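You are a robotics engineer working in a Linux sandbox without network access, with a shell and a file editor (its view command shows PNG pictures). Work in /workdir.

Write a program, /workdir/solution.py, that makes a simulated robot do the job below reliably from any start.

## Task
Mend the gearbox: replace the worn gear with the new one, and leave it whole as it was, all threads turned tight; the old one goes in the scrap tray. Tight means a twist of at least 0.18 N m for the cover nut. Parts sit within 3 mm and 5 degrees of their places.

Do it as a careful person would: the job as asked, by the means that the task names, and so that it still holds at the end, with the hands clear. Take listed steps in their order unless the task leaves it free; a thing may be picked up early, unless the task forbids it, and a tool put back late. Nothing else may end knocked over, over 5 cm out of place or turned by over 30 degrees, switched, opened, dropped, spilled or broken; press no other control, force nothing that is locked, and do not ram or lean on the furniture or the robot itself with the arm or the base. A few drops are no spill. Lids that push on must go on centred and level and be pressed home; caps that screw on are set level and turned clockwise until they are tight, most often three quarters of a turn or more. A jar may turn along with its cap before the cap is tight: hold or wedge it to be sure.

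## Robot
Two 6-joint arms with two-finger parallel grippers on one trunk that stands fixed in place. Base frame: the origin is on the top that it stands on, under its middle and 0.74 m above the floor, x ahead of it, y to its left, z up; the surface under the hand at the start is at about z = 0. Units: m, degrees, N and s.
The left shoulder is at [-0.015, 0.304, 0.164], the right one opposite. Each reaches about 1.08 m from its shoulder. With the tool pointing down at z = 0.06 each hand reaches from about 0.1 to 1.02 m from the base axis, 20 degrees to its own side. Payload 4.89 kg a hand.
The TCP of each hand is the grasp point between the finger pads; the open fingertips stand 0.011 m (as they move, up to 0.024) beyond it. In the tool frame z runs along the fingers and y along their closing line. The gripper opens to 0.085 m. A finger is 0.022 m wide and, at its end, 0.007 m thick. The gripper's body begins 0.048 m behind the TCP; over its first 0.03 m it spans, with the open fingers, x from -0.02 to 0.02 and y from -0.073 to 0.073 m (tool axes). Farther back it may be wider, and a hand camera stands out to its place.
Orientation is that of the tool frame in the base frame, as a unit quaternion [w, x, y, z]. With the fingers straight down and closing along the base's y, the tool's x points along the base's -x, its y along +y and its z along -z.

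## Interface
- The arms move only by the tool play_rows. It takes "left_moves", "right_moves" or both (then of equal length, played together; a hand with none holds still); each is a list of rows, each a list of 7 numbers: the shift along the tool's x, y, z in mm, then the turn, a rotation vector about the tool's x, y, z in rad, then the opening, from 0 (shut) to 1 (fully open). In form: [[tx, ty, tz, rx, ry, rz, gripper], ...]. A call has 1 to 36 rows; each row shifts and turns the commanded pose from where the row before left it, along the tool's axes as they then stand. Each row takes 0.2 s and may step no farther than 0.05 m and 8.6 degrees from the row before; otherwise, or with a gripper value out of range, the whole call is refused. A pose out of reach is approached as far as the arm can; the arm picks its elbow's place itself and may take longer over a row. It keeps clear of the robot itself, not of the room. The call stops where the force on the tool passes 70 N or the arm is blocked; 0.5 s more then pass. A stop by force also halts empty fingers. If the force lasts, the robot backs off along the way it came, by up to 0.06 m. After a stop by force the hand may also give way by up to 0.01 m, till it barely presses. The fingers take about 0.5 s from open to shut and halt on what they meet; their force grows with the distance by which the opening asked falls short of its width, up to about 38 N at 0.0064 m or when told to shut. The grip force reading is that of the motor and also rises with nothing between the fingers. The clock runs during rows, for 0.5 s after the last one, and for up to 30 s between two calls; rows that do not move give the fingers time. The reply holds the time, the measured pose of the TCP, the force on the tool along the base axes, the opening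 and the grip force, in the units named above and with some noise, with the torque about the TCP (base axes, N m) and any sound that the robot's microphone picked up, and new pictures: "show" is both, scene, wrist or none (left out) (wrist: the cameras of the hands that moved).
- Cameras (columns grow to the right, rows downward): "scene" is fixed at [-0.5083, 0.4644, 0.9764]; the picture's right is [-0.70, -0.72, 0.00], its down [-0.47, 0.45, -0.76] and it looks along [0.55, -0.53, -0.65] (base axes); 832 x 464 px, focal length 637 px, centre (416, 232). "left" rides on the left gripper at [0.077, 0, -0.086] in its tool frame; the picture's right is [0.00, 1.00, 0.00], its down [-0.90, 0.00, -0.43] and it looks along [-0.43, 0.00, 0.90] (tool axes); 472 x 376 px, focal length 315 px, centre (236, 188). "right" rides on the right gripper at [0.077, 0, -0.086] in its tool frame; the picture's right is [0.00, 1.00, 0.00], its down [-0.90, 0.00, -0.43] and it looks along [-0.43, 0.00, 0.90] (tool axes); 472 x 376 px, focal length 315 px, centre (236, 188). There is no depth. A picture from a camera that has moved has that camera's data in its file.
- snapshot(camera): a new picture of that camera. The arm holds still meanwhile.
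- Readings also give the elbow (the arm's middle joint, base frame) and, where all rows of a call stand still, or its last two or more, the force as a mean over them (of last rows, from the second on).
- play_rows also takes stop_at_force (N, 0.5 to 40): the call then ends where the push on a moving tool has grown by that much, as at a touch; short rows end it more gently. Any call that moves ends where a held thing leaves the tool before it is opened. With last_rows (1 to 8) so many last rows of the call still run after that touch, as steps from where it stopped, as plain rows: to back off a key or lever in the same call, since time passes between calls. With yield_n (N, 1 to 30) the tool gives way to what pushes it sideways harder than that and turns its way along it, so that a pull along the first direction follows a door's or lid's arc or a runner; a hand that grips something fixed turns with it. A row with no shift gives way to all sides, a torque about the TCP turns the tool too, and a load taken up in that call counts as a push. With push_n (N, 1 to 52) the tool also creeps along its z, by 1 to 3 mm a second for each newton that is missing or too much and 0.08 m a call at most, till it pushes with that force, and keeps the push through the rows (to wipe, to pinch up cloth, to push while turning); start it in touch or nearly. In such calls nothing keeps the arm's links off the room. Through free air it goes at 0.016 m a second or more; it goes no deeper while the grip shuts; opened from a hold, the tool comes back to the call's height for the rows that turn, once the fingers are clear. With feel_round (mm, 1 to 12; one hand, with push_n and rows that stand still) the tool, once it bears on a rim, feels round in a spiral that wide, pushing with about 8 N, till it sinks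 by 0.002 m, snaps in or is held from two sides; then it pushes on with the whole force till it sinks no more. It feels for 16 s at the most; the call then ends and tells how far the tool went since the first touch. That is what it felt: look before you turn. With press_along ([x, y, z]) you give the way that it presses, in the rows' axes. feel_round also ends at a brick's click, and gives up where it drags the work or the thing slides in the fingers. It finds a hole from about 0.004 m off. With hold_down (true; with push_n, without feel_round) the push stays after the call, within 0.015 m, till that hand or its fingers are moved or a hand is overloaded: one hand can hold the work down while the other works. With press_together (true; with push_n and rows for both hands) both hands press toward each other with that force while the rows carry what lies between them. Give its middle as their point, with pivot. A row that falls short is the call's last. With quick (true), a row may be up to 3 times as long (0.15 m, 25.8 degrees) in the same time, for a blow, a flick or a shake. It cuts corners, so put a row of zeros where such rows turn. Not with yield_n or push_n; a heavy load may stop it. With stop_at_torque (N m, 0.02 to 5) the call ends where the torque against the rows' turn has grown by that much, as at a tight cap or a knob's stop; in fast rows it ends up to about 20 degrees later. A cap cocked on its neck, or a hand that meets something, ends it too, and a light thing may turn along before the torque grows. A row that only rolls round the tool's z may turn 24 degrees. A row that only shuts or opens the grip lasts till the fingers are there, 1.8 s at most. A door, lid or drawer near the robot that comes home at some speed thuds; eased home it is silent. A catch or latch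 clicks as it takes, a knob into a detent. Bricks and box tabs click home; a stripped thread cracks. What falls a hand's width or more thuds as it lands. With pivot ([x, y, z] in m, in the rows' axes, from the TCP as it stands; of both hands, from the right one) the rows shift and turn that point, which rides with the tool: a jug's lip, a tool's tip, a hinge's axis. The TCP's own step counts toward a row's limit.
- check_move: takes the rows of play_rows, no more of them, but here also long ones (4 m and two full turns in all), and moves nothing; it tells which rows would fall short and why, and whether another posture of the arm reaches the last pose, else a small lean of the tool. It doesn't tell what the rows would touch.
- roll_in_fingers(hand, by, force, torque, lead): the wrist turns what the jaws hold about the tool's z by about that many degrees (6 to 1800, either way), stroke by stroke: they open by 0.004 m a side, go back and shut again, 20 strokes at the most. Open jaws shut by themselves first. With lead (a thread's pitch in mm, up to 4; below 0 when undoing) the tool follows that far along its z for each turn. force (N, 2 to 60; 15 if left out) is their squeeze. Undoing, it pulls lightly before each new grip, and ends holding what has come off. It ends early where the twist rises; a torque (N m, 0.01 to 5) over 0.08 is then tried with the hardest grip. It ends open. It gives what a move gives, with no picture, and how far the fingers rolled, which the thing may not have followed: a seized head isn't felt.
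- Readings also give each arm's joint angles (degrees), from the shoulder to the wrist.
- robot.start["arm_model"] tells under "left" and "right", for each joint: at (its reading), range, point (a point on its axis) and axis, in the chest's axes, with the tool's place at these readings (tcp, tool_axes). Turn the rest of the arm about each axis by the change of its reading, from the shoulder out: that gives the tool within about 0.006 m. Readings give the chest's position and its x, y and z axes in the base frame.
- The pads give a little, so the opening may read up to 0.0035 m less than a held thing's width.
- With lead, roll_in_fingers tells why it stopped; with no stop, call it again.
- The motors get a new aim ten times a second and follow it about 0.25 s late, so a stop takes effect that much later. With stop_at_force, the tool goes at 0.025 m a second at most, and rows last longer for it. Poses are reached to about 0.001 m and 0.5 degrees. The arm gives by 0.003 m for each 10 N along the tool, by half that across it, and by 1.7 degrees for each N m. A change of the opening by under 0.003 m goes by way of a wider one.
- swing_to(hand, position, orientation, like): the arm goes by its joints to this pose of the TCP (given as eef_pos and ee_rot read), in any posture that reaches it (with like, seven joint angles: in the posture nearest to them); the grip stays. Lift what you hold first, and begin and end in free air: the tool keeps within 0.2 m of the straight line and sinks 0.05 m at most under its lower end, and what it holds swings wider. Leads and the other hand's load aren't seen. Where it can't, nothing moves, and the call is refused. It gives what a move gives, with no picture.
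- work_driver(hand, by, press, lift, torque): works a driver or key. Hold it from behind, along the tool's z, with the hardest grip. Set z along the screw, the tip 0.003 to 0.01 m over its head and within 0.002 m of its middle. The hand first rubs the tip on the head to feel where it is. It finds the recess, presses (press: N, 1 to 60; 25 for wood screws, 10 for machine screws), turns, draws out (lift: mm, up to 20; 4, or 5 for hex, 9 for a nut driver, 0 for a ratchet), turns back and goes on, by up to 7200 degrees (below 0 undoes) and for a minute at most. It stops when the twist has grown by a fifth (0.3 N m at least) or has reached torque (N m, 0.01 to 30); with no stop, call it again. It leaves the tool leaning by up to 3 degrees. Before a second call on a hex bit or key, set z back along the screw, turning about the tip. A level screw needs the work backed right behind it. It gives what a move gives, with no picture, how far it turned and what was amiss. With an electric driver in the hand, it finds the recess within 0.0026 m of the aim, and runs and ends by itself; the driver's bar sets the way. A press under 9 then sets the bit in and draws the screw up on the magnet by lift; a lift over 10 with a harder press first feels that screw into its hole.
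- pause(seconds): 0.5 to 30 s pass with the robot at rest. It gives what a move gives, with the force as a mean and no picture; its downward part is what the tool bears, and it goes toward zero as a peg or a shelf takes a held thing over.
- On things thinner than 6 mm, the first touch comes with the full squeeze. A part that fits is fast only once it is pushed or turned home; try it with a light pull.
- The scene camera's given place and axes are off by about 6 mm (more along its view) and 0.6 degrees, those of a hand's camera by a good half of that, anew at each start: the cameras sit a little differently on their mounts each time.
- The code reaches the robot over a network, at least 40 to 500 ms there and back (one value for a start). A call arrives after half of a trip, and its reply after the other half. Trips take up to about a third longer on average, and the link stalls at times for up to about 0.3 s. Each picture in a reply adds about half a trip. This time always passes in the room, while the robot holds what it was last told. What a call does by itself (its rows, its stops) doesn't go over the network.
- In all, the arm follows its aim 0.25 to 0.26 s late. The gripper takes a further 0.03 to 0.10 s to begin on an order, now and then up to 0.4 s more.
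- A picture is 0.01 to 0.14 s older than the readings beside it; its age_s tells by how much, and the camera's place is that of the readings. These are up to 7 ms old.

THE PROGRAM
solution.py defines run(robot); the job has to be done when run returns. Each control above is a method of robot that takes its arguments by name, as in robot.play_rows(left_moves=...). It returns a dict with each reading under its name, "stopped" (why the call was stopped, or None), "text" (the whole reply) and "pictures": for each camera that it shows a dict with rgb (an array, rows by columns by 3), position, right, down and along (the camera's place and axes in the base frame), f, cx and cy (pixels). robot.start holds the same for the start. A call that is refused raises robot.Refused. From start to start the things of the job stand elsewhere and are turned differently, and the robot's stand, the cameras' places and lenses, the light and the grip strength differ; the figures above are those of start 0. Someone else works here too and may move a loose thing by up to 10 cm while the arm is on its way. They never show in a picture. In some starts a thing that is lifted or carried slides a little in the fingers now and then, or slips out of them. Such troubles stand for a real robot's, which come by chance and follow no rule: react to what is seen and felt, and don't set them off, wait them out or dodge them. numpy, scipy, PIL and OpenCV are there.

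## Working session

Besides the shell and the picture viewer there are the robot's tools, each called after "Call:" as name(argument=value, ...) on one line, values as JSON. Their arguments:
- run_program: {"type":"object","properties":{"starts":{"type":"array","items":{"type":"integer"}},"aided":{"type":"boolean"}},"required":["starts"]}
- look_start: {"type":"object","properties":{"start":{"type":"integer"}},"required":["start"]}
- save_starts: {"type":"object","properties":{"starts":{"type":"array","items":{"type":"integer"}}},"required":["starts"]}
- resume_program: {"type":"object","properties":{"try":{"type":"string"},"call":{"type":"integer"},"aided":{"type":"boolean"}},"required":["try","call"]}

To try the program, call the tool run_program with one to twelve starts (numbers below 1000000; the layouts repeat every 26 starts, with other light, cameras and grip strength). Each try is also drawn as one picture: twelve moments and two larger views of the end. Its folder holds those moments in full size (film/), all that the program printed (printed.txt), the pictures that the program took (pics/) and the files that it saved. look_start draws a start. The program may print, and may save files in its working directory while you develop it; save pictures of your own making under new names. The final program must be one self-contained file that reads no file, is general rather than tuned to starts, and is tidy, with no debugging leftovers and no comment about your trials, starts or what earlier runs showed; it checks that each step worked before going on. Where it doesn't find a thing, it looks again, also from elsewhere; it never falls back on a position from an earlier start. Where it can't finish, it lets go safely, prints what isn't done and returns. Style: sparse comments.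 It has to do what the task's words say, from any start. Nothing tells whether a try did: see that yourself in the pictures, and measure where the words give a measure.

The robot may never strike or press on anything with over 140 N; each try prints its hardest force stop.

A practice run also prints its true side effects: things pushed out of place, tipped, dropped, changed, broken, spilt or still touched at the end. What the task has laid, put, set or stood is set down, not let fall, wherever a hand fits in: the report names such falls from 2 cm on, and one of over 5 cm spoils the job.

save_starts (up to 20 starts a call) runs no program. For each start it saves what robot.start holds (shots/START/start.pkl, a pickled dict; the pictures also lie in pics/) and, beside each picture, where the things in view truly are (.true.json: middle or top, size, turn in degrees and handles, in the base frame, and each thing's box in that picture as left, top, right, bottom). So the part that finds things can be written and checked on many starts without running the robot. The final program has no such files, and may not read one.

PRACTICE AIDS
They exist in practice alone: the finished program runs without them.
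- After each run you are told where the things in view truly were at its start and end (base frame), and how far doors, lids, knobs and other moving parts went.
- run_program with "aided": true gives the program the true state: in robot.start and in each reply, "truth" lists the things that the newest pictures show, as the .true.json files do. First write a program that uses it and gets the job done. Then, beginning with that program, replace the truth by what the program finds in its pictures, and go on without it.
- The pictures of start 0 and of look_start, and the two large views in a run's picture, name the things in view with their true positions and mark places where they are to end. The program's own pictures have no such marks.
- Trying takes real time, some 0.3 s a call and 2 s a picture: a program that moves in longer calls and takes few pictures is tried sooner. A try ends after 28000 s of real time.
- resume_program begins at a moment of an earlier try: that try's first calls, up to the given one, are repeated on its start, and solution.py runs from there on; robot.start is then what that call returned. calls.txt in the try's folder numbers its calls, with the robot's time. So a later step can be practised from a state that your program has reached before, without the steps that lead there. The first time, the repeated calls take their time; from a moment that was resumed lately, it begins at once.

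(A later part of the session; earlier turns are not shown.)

Call:
run_program(starts=[320,321,322,323,324,325,326,327,328,329,330,331])

```text
start 320: the program ran to its end; ended at 600 s after 355 calls; force stops 0; side effects: none; picture: runs/053_start320/film.png
truly, at the start (base frame, m): gearbox housing middle [0.179, -0.006, 0.029], turned -103.0 degrees; new gear middle [0.189, 0.222, 0.013], turned -22.0 degrees; gearbox cover middle [0.175, -0.024, 0.04], turned -103.0 degrees; cover nut middle [0.175, -0.024, 0.054], turned -103.0 degrees; gearbox leaflet middle [0.454, -0.037, 0.133], turned -78.0 degrees; red jack plug middle [0.538, -0.431, 0.006], turned -90.0 degrees; green jack plug middle [0.538, -0.459, 0.006], turned -90.0 degrees; red patch lead middle [0.385, -0.43, 0.003]; green patch lead middle [0.385, -0.46, 0.003]; white jack plug middle [0.538, 0.411, 0.006], turned -90.0 degrees; yellow jack plug middle [0.538, 0.441, 0.006], turned -90.0 degrees; blue jack plug middle [0.538, 0.471, 0.006], turned -90.0 degrees; white patch lead middle [0.385, 0.41, 0.003]; scrap tray middle [0.156, -0.203, 0.006], turned -100.0 degrees; yellow patch lead middle [0.385, 0.44, 0.003]
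truly, at the end (base frame, m): gearbox housing middle [0.177, -0.013, 0.029], turned -103.0 degrees; new gear middle [0.179, -0.005, 0.028], turned 55.0 degrees; idler gear middle [0.174, -0.031, 0.035], turned 51.0 degrees; gearbox cover middle [0.173, -0.031, 0.039], turned -103.0 degrees; cover nut middle [0.173, -0.031, 0.054], turned 35.0 degrees; worn gear middle [0.159, -0.2, 0.013], turned -105.0 degrees; scrap tray top [0.156, -0.203, 0.004], turned -100.0 degrees; scrap tray middle [0.156, -0.203, 0.006], turned -100.0 degrees; gearbox leaflet middle [0.454, -0.037, 0.133], turned -78.0 degrees; spares tray middle [0.155, 0.187, 0.006], turned -84.0 degrees
The cover nut is tight at 0.35 N m.
The gearbox is mended.

start 321: the program ran to its end; ended at 659 s after 374 calls; force stops 0; side effects: none; picture: runs/053_start321/film.png
truly, at the start (base frame, m): gearbox housing middle [0.201, -0.009, 0.029], turned -79.0 degrees; new gear middle [0.096, -0.006, 0.009], turned -23.0 degrees; gearbox cover middle [0.205, -0.027, 0.04], turned -79.0 degrees; cover nut middle [0.205, -0.027, 0.054], turned -79.0 degrees; scrap tray top [0.07, -0.212, 0.004], turned -108.0 degrees; red jack plug middle [0.488, -0.431, 0.006], turned -90.0 degrees; green jack plug middle [0.488, -0.459, 0.006], turned -90.0 degrees; red patch lead middle [0.335, -0.43, 0.003]; green patch lead middle [0.335, -0.46, 0.003]; gearbox leaflet middle [0.406, -0.046, 0.133], turned -96.0 degrees; green jack plug middle [0.182, -0.459, 0.006], turned -90.0 degrees
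truly, at the end (base frame, m): gearbox housing middle [0.2, -0.008, 0.029], turned -80.0 degrees; gearbox cover middle [0.203, -0.026, 0.039], turned -80.0 degrees; cover nut middle [0.204, -0.026, 0.054], turned 57.0 degrees; worn gear middle [0.07, -0.216, 0.013], turned -76.0 degrees; scrap tray top [0.07, -0.212, 0.004], turned -108.0 degrees; gearbox leaflet middle [0.406, -0.046, 0.133], turned -96.0 degrees; scrap tray middle [0.07, -0.212, 0.006], turned -108.0 degrees; spares tray middle [0.087, 0.193, 0.006], turned -89.0 degrees; red patch lead middle [0.335, -0.43, 0.003]; red jack plug middle [0.182, -0.431, 0.006], turned -90.0 degrees
The cover nut is tight at 0.46 N m.
The gearbox is mended.

start 322: the program ran to its end; ended at 668 s after 398 calls; force stops 0; side effects: none; picture: runs/053_start322/film.png
truly, at the start (base frame, m): gearbox housing middle [0.184, -0.112, 0.029], turned -41.0 degrees; new gear middle [0.052, 0.163, 0.009], turned 79.0 degrees; gearbox cover middle [0.197, -0.123, 0.04], turned -41.0 degrees; cover nut middle [0.197, -0.123, 0.054], turned -41.0 degrees; scrap tray top [0.195, -0.306, 0.004], turned -106.0 degrees; gearbox leaflet middle [0.457, -0.122, 0.133], turned -77.0 degrees; green patch lead middle [0.385, -0.56, 0.003]; red patch lead middle [0.385, -0.53, 0.003]; green jack plug middle [0.538, -0.559, 0.006], turned -90.0 degrees; red jack plug middle [0.538, -0.531, 0.006], turned -90.0 degrees; spares tray middle [0.186, 0.074, 0.006], turned -84.0 degrees; scrap tray middle [0.195, -0.306, 0.006], turned -106.0 degrees
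truly, at the end (base frame, m): gearbox housing middle [0.183, -0.11, 0.029], turned -41.0 degrees; gearbox cover middle [0.197, -0.121, 0.039], turned -41.0 degrees; cover nut middle [0.197, -0.121, 0.054], turned 51.0 degrees; worn gear middle [0.196, -0.308, 0.013], turned -24.0 degrees; scrap tray top [0.195, -0.306, 0.004], turned -106.0 degrees; gearbox leaflet middle [0.457, -0.122, 0.133], turned -77.0 degrees; spares tray middle [0.186, 0.074, 0.006], turned -84.0 degrees; scrap tray middle [0.195, -0.306, 0.006], turned -106.0 degrees; white jack plug middle [0.232, 0.311, 0.006], turned -90.0 degrees; white patch lead middle [0.385, 0.31, 0.003]; yellow jack plug middle [0.232, 0.341, 0.006], turned -90.0 degrees
The cover nut is tight at 0.32 N m.
The gearbox is mended.

start 323: the program ran to its end; ended at 718 s after 365 calls; force stops 0; side effects: none; picture: runs/053_start323/film.png
truly, at the start (base frame, m): gearbox housing middle [0.201, -0.016, 0.029], turned -116.0 degrees; new gear middle [0.101, 0.185, 0.013], turned -130.0 degrees; gearbox cover middle [0.193, -0.033, 0.04], turned -116.0 degrees; cover nut middle [0.193, -0.033, 0.054], turned -116.0 degrees; scrap tray top [0.188, -0.226, 0.004], turned -75.0 degrees; gearbox leaflet middle [0.466, -0.021, 0.133], turned -85.0 degrees; red jack plug middle [0.538, -0.431, 0.006], turned -90.0 degrees; green jack plug middle [0.538, -0.459, 0.006], turned -90.0 degrees; white jack plug middle [0.538, 0.411, 0.006], turned -90.0 degrees; yellow jack plug middle [0.538, 0.441, 0.006], turned -90.0 degrees; white patch lead middle [0.385, 0.41, 0.003]
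truly, at the end (base frame, m): gearbox housing middle [0.199, -0.018, 0.029], turned -116.0 degrees; new gear middle [0.203, -0.01, 0.028], turned -66.0 degrees; idler gear middle [0.192, -0.034, 0.035], turned -55.0 degrees; gearbox cover middle [0.192, -0.033, 0.039], turned -116.0 degrees; cover nut middle [0.191, -0.034, 0.054], turned 96.0 degrees; worn gear middle [0.189, -0.229, 0.013], turned -120.0 degrees; scrap tray top [0.188, -0.226, 0.004], turned -75.0 degrees; spares tray middle [0.143, 0.177, 0.006], turned -90.0 degrees; scrap tray middle [0.188, -0.226, 0.006], turned -75.0 degrees; gearbox leaflet middle [0.466, -0.021, 0.133], turned -85.0 degrees
The cover nut is tight at 0.33 N m.
The gearbox is mended.

start 324: the program ran to its end; ended at 592 s after 345 calls; force stops 0; side effects: none; picture: runs/053_start324/film.png
truly, at the start (base frame, m): gearbox housing middle [0.182, -0.015, 0.029], turned -109.0 degrees; new gear middle [0.15, 0.207, 0.013], turned -153.0 degrees; gearbox cover middle [0.176, -0.032, 0.04], turned -109.0 degrees; cover nut middle [0.176, -0.032, 0.054], turned -109.0 degrees; scrap tray top [0.191, -0.246, 0.004], turned -68.0 degrees; gearbox leaflet middle [0.457, 0.017, 0.133], turned -98.0 degrees; green jack plug middle [0.538, -0.459, 0.006], turned -90.0 degrees; red jack plug middle [0.538, -0.431, 0.006], turned -90.0 degrees; green patch lead middle [0.385, -0.46, 0.003]; red patch lead middle [0.385, -0.43, 0.003]; white jack plug middle [0.538, 0.411, 0.006], turned -90.0 degrees; yellow jack plug middle [0.538, 0.441, 0.006], turned -90.0 degrees; white patch lead middle [0.385, 0.41, 0.003]
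truly, at the end (base frame, m): gearbox housing middle [0.18, -0.013, 0.029], turned -110.0 degrees; gearbox cover middle [0.174, -0.03, 0.039], turned -110.0 degrees; cover nut middle [0.174, -0.03, 0.054], turned -130.0 degrees; worn gear middle [0.194, -0.247, 0.013], turned -104.0 degrees; scrap tray top [0.191, -0.246, 0.004], turned -68.0 degrees; scrap tray middle [0.191, -0.246, 0.006], turned -68.0 degrees; gearbox leaflet middle [0.457, 0.017, 0.133], turned -98.0 degrees; spares tray middle [0.189, 0.187, 0.006], turned -85.0 degrees; red jack plug middle [0.232, -0.431, 0.006], turned -90.0 degrees; green jack plug middle [0.232, -0.459, 0.006], turned -90.0 degrees; red patch lead middle [0.385, -0.43, 0.003]
The cover nut is tight at 0.33 N m.
The gearbox is mended.

start 325: the program ran to its end; ended at 587 s after 327 calls; force stops 0; side effects: none; picture: runs/053_start325/film.png
truly, at the start (base frame, m): gearbox housing middle [0.133, 0.006, 0.029], turned 94.0 degrees; new gear middle [0.082, -0.273, 0.009], turned -129.0 degrees; gearbox cover middle [0.132, 0.024, 0.04], turned 94.0 degrees; cover nut middle [0.132, 0.024, 0.054], turned 94.0 degrees; scrap tray top [0.074, 0.216, 0.004], turned 75.0 degrees
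truly, at the end (base frame, m): gearbox housing middle [0.133, 0.006, 0.029], turned 94.0 degrees; new gear middle [0.134, -0.002, 0.028], turned -141.0 degrees; idler gear middle [0.132, 0.024, 0.035], turned 95.0 degrees; gearbox cover middle [0.132, 0.024, 0.039], turned 94.0 degrees; cover nut middle [0.132, 0.024, 0.054], turned -117.0 degrees; worn gear middle [0.074, 0.216, 0.013], turned 90.0 degrees; scrap tray top [0.074, 0.216, 0.004], turned 75.0 degrees; scrap tray middle [0.074, 0.216, 0.006], turned 75.0 degrees; spares tray middle [0.057, -0.185, 0.006], turned 88.0 degrees; gearbox leaflet middle [-0.217, -0.001, 0.133], turned 79.0 degrees
The cover nut is tight at 0.34 N m.
The gearbox is mended.

start 326: the program ran to its end; ended at 721 s after 373 calls; force stops 0; side effects: none; picture: runs/053_start326/film.png
truly, at the start (base frame, m): gearbox housing middle [0.126, 0.095, 0.029], turned -81.0 degrees; new gear middle [0.24, 0.171, 0.009], turned 127.0 degrees; gearbox cover middle [0.128, 0.077, 0.04], turned -81.0 degrees; cover nut middle [0.128, 0.077, 0.054], turned -81.0 degrees; scrap tray top [0.165, -0.104, 0.004], turned -100.0 degrees; yellow patch lead middle [0.385, 0.54, 0.003]; white patch lead middle [0.385, 0.51, 0.003]; blue patch lead middle [0.385, 0.57, 0.003]; yellow jack plug middle [0.232, 0.541, 0.006], turned -90.0 degrees; white jack plug middle [0.232, 0.511, 0.006], turned -90.0 degrees; blue jack plug middle [0.232, 0.571, 0.006], turned -90.0 degrees; yellow jack plug middle [0.538, 0.541, 0.006], turned -90.0 degrees; white jack plug middle [0.538, 0.511, 0.006], turned -90.0 degrees; blue jack plug middle [0.538, 0.571, 0.006], turned -90.0 degrees; gearbox leaflet middle [0.418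, 0.128, 0.133], turned -94.0 degrees; spares tray middle [0.192, 0.314, 0.006], turned -95.0 degrees
truly, at the end (base frame, m): gearbox housing middle [0.125, 0.098, 0.029], turned -81.0 degrees; gearbox cover middle [0.128, 0.08, 0.039], turned -81.0 degrees; cover nut middle [0.128, 0.08, 0.054], turned -27.0 degrees; worn gear middle [0.167, -0.104, 0.013], turned -96.0 degrees; scrap tray top [0.165, -0.104, 0.004], turned -100.0 degrees; scrap tray middle [0.165, -0.104, 0.006], turned -100.0 degrees; gearbox leaflet middle [0.418, 0.128, 0.133], turned -94.0 degrees; spares tray middle [0.192, 0.314, 0.006], turned -95.0 degrees; red jack plug middle [0.232, -0.331, 0.006], turned -90.0 degrees
Trouble: the idler slipped out of the fingers.
The cover nut is tight at 0.36 N m.
The gearbox is mended.

start 327: the program ran to its end; ended at 679 s after 412 calls; force stops 0; side effects: none; picture: runs/053_start327/film.png
truly, at the start (base frame, m): gearbox housing middle [0.109, 0.038, 0.029], turned -89.0 degrees; new gear middle [0.246, 0.129, 0.009], turned -123.0 degrees; gearbox cover middle [0.109, 0.02, 0.04], turned -89.0 degrees; cover nut middle [0.109, 0.02, 0.054], turned -89.0 degrees; gearbox leaflet middle [0.444, 0.008, 0.133], turned -90.0 degrees; white jack plug middle [0.538, 0.461, 0.006], turned -90.0 degrees; yellow jack plug middle [0.538, 0.491, 0.006], turned -90.0 degrees; blue jack plug middle [0.538, 0.521, 0.006], turned -90.0 degrees; red jack plug middle [0.538, -0.381, 0.006], turned -90.0 degrees; green jack plug middle [0.538, -0.409, 0.006], turned -90.0 degrees; red patch lead middle [0.385, -0.38, 0.003]; white patch lead middle [0.385, 0.46, 0.003]; yellow patch lead middle [0.385, 0.49, 0.003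]; green patch lead middle [0.385, -0.41, 0.003]; blue patch lead middle [0.385, 0.52, 0.003]
truly, at the end (base frame, m): gearbox housing middle [0.107, 0.035, 0.029], turned -89.0 degrees; new gear middle [0.107, 0.043, 0.028], turned 144.0 degrees; idler gear middle [0.107, 0.017, 0.035], turned 180.0 degrees; gearbox cover middle [0.107, 0.017, 0.039], turned -89.0 degrees; cover nut middle [0.107, 0.017, 0.054], turned 100.0 degrees; worn gear middle [0.138, -0.167, 0.013], turned -153.0 degrees; scrap tray middle [0.138, -0.168, 0.006], turned -81.0 degrees; spares tray middle [0.142, 0.244, 0.006], turned -91.0 degrees; gearbox leaflet middle [0.444, 0.008, 0.133], turned -90.0 degrees; green jack plug middle [0.232, -0.409, 0.006], turned -90.0 degrees
Trouble: the fingers missed the new gear.
The cover nut is tight at 0.31 N m.
The gearbox is mended.

start 328: the program ran to its end; ended at 613 s after 367 calls; force stops 0; side effects: none; picture: runs/053_start328/film.png
truly, at the start (base frame, m): gearbox housing middle [0.219, -0.018, 0.029], turned -93.0 degrees; new gear middle [0.032, 0.171, 0.009], turned 77.0 degrees; gearbox cover middle [0.218, -0.036, 0.04], turned -93.0 degrees; cover nut middle [0.218, -0.036, 0.054], turned -93.0 degrees; scrap tray top [0.198, -0.223, 0.004], turned -81.0 degrees; gearbox leaflet middle [0.456, 0.013, 0.133], turned -102.0 degrees; red jack plug middle [0.538, -0.431, 0.006], turned -90.0 degrees; green jack plug middle [0.538, -0.459, 0.006], turned -90.0 degrees; red patch lead middle [0.385, -0.43, 0.003]; green patch lead middle [0.385, -0.46, 0.003]; scrap tray middle [0.198, -0.223, 0.006], turned -81.0 degrees; red jack plug middle [0.232, -0.431, 0.006], turned -90.0 degrees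; green jack plug middle [0.232, -0.459, 0.006], turned -90.0 degrees; white jack plug middle [0.538, 0.411, 0.006], turned -90.0 degrees
truly, at the end (base frame, m): gearbox housing middle [0.218, -0.017, 0.029], turned -94.0 degrees; gearbox cover middle [0.217, -0.035, 0.039], turned -94.0 degrees; cover nut middle [0.217, -0.035, 0.054], turned -86.0 degrees; worn gear middle [0.2, -0.218, 0.013], turned -91.0 degrees; scrap tray top [0.198, -0.223, 0.004], turned -81.0 degrees; gearbox leaflet middle [0.456, 0.013, 0.133], turned -102.0 degrees; scrap tray middle [0.198, -0.223, 0.006], turned -81.0 degrees; spares tray middle [0.175, 0.186, 0.006], turned -103.0 degrees; red jack plug middle [0.232, -0.431, 0.006], turned -90.0 degrees; red patch lead middle [0.385, -0.43, 0.003]; green jack plug middle [0.232, -0.459, 0.006], turned -90.0 degrees; green patch lead middle [0.385, -0.46, 0.003]
Trouble: the fingers missed the new gear.
The cover nut is tight at 0.34 N m.
The gearbox is mended.

start 329: the program ran to its end; ended at 594 s after 321 calls; force stops 0; side effects: none; picture: runs/053_start329/film.png
truly, at the start (base frame, m): gearbox housing middle [0.117, -0.124, 0.029], turned -104.0 degrees; new gear middle [0.232, -0.13, 0.009], turned 171.0 degrees; gearbox cover middle [0.113, -0.142, 0.04], turned -104.0 degrees; cover nut middle [0.113, -0.142, 0.054], turned -104.0 degrees; gearbox leaflet middle [0.417, -0.092, 0.133], turned -84.0 degrees; spares tray middle [0.188, 0.12, 0.006], turned -69.0 degrees; red patch lead middle [0.385, -0.53, 0.003]; green patch lead middle [0.385, -0.56, 0.003]; red jack plug middle [0.538, -0.531, 0.006], turned -90.0 degrees; green jack plug middle [0.538, -0.559, 0.006], turned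 -90.0 degrees; scrap tray middle [0.196, -0.348, 0.006], turned -90.0 degrees
truly, at the end (base frame, m): gearbox housing middle [0.116, -0.122, 0.029], turned -105.0 degrees; gearbox cover middle [0.111, -0.139, 0.039], turned -105.0 degrees; cover nut middle [0.111, -0.139, 0.054], turned 140.0 degrees; worn gear middle [0.197, -0.348, 0.013], turned -121.0 degrees; scrap tray top [0.196, -0.348, 0.004], turned -90.0 degrees; scrap tray middle [0.196, -0.348, 0.006], turned -90.0 degrees; gearbox leaflet middle [0.417, -0.092, 0.133], turned -84.0 degrees; spares tray middle [0.188, 0.12, 0.006], turned -69.0 degrees; red jack plug middle [0.232, -0.531, 0.006], turned -90.0 degrees; green jack plug middle [0.232, -0.559, 0.006], turned -90.0 degrees; red patch lead middle [0.385, -0.53, 0.003]
The cover nut is tight at 0.34 N m.
The gearbox is mended.

start 330: the program ran to its end; ended at 586 s after 358 calls; force stops 0; side effects: none; picture: runs/053_start330/film.png
truly, at the start (base frame, m): gearbox housing middle [0.195, -0.067, 0.029], turned -83.0 degrees; gearbox cover middle [0.197, -0.085, 0.04], turned -83.0 degrees; cover nut middle [0.197, -0.085, 0.054], turned -83.0 degrees; gearbox leaflet middle [0.461, -0.086, 0.133], turned -95.0 degrees; green patch lead middle [0.385, -0.51, 0.003]; red patch lead middle [0.385, -0.48, 0.003]; green jack plug middle [0.232, -0.509, 0.006], turned -90.0 degrees; red jack plug middle [0.232, -0.481, 0.006], turned -90.0 degrees; green jack plug middle [0.538, -0.509, 0.006], turned -90.0 degrees; red jack plug middle [0.538, -0.481, 0.006], turned -90.0 degrees; scrap tray middle [0.153, -0.259, 0.006], turned -99.0 degrees
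truly, at the end (base frame, m): gearbox housing middle [0.194, -0.066, 0.029], turned -83.0 degrees; gearbox cover middle [0.196, -0.084, 0.039], turned -83.0 degrees; cover nut middle [0.196, -0.084, 0.054], turned -68.0 degrees; worn gear middle [0.154, -0.259, 0.013], turned -91.0 degrees; scrap tray top [0.153, -0.259, 0.004], turned -99.0 degrees; gearbox leaflet middle [0.461, -0.086, 0.133], turned -95.0 degrees; scrap tray middle [0.153, -0.259, 0.006], turned -99.0 degrees; spares tray middle [0.166, 0.15, 0.006], turned -84.0 degrees; red jack plug middle [0.232, -0.481, 0.006], turned -90.0 degrees; red patch lead middle [0.385, -0.48, 0.003]; green jack plug middle [0.232, -0.509, 0.006], turned -90.0 degrees
The cover nut is tight at 0.29 N m.
The gearbox is mended.

start 331: the program ran to its end; ended at 613 s after 373 calls; force stops 0; side effects: none; picture: runs/053_start331/film.png
truly, at the start (base frame, m): gearbox housing middle [0.189, -0.007, 0.029], turned -99.0 degrees; gearbox cover middle [0.186, -0.024, 0.04], turned -99.0 degrees; cover nut middle [0.186, -0.024, 0.054], turned -99.0 degrees; scrap tray top [0.172, -0.226, 0.004], turned -60.0 degrees; red jack plug middle [0.538, -0.431, 0.006], turned -90.0 degrees; green jack plug middle [0.538, -0.459, 0.006], turned -90.0 degrees; gearbox leaflet middle [0.409, -0.034, 0.133], turned -84.0 degrees; red patch lead middle [0.385, -0.43, 0.003]; green patch lead middle [0.385, -0.46, 0.003]
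truly, at the end (base frame, m): gearbox housing middle [0.19, -0.005, 0.029], turned -98.0 degrees; gearbox cover middle [0.188, -0.023, 0.039], turned -98.0 degrees; cover nut middle [0.188, -0.023, 0.054], turned -83.0 degrees; worn gear middle [0.171, -0.228, 0.013], turned -104.0 degrees; scrap tray top [0.172, -0.227, 0.004], turned -60.0 degrees; gearbox leaflet middle [0.409, -0.034, 0.133], turned -84.0 degrees; scrap tray middle [0.172, -0.227, 0.006], turned -60.0 degrees; spares tray middle [0.131, 0.198, 0.006], turned -97.0 degrees; red jack plug middle [0.232, -0.431, 0.006], turned -90.0 degrees; red patch lead middle [0.385, -0.43, 0.003]; green jack plug middle [0.232, -0.459, 0.006], turned -90.0 degrees
The cover nut is tight at 0.33 N m.
The gearbox is mended.
```

View /workdir/runs/053_start320/film.png

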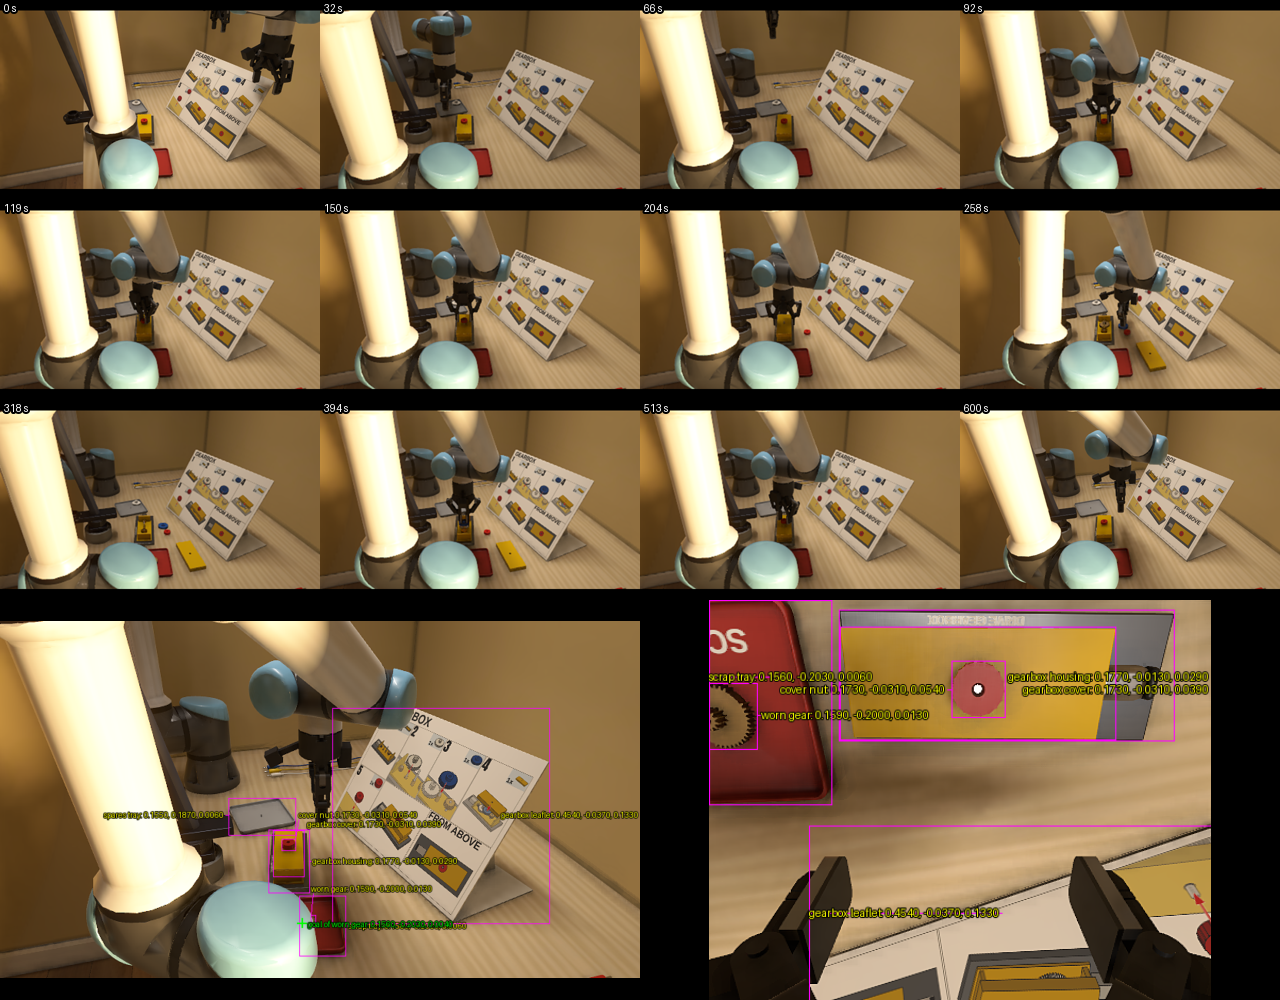

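Call:
run_program(starts=[332,333])

```text
start 332: the program ran to its end; ended at 598 s after 371 calls; force stops 0; side effects: none; picture: runs/054_start332/film.png
truly, at the start (base frame, m): gearbox housing middle [0.224, -0.017, 0.029], turned -90.0 degrees; new gear middle [0.09, 0.208, 0.009], turned 118.0 degrees; gearbox cover middle [0.224, -0.035, 0.04], turned -90.0 degrees; cover nut middle [0.224, -0.035, 0.054], turned -90.0 degrees; scrap tray top [0.187, -0.21, 0.004], turned -92.0 degrees; gearbox leaflet middle [0.444, -0.025, 0.133], turned -99.0 degrees; white jack plug middle [0.538, 0.411, 0.006], turned -90.0 degrees; red jack plug middle [0.538, -0.431, 0.006], turned -90.0 degrees; green jack plug middle [0.538, -0.459, 0.006], turned -90.0 degrees; yellow jack plug middle [0.538, 0.441, 0.006], turned -90.0 degrees; red patch lead middle [0.385, -0.43, 0.003]; green patch lead middle [0.385, -0.46, 0.003]; blue jack plug middle [0.538, 0.471, 0.006], turned -90.0 degrees; white patch lead middle [0.385, 0.41, 0.003]; yellow patch lead middle [0.385, 0.44, 0.003]; blue patch lead middle [0.385, 0.47, 0.003]
truly, at the end (base frame, m): gearbox housing middle [0.222, -0.018, 0.029], turned -91.0 degrees; new gear middle [0.222, -0.01, 0.028], turned 24.0 degrees; idler gear middle [0.222, -0.036, 0.035], turned -62.0 degrees; gearbox cover middle [0.222, -0.036, 0.039], turned -91.0 degrees; cover nut middle [0.222, -0.036, 0.054], turned 135.0 degrees; worn gear middle [0.192, -0.212, 0.013], turned -90.0 degrees; scrap tray top [0.187, -0.21, 0.004], turned -92.0 degrees; gearbox leaflet middle [0.444, -0.025, 0.133], turned -99.0 degrees; scrap tray middle [0.187, -0.21, 0.006], turned -92.0 degrees; spares tray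 middle [0.184, 0.183, 0.006], turned -77.0 degrees; red jack plug middle [0.232, -0.431, 0.006], turned -90.0 degrees; red patch lead middle [0.385, -0.43, 0.003]; green jack plug middle [0.232, -0.459, 0.006], turned -90.0 degrees; green patch lead middle [0.385, -0.46, 0.003]
The cover nut is tight at 0.37 N m.
The gearbox is mended.

start 333: the program ran to its end; ended at 650 s after 392 calls; force stops 0; side effects: none; picture: runs/054_start333/film.png
truly, at the start (base frame, m): gearbox housing middle [0.177, -0.013, 0.029], turned -67.0 degrees; new gear middle [0.143, 0.221, 0.013], turned -84.0 degrees; gearbox cover middle [0.184, -0.03, 0.04], turned -67.0 degrees; cover nut middle [0.184, -0.03, 0.054], turned -67.0 degrees; scrap tray top [0.073, -0.214, 0.004], turned -78.0 degrees; red jack plug middle [0.488, -0.431, 0.006], turned -90.0 degrees; green jack plug middle [0.488, -0.459, 0.006], turned -90.0 degrees; white jack plug middle [0.488, 0.411, 0.006], turned -90.0 degrees; red patch lead middle [0.335, -0.43, 0.003]; gearbox leaflet middle [0.379, -0.037, 0.133], turned -87.0 degrees; green patch lead middle [0.335, -0.46, 0.003]; yellow jack plug middle [0.488, 0.441, 0.006], turned -90.0 degrees; blue jack plug middle [0.488, 0.471, 0.006], turned -90.0 degrees; white patch lead middle [0.335, 0.41, 0.003]; yellow patch lead middle [0.335, 0.44, 0.003]; blue patch lead middle [0.335, 0.47, 0.003]
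truly, at the end (base frame, m): gearbox housing middle [0.174, -0.01, 0.029], turned -67.0 degrees; gearbox cover middle [0.182, -0.026, 0.039], turned -67.0 degrees; cover nut middle [0.181, -0.027, 0.054], turned 83.0 degrees; worn gear middle [0.076, -0.215, 0.013], turned -61.0 degrees; scrap tray top [0.073, -0.214, 0.004], turned -78.0 degrees; gearbox leaflet middle [0.379, -0.037, 0.133], turned -87.0 degrees; spares tray middle [0.143, 0.221, 0.006], turned -84.0 degrees; scrap tray middle [0.073, -0.214, 0.006], turned -78.0 degrees; red jack plug middle [0.182, -0.431, 0.006], turned -90.0 degrees; white jack plug middle [0.182, 0.411, 0.006], turned -90.0 degrees
Trouble: something is in the way of the left hand.
The cover nut is tight at 0.33 N m.
The gearbox is mended.
```

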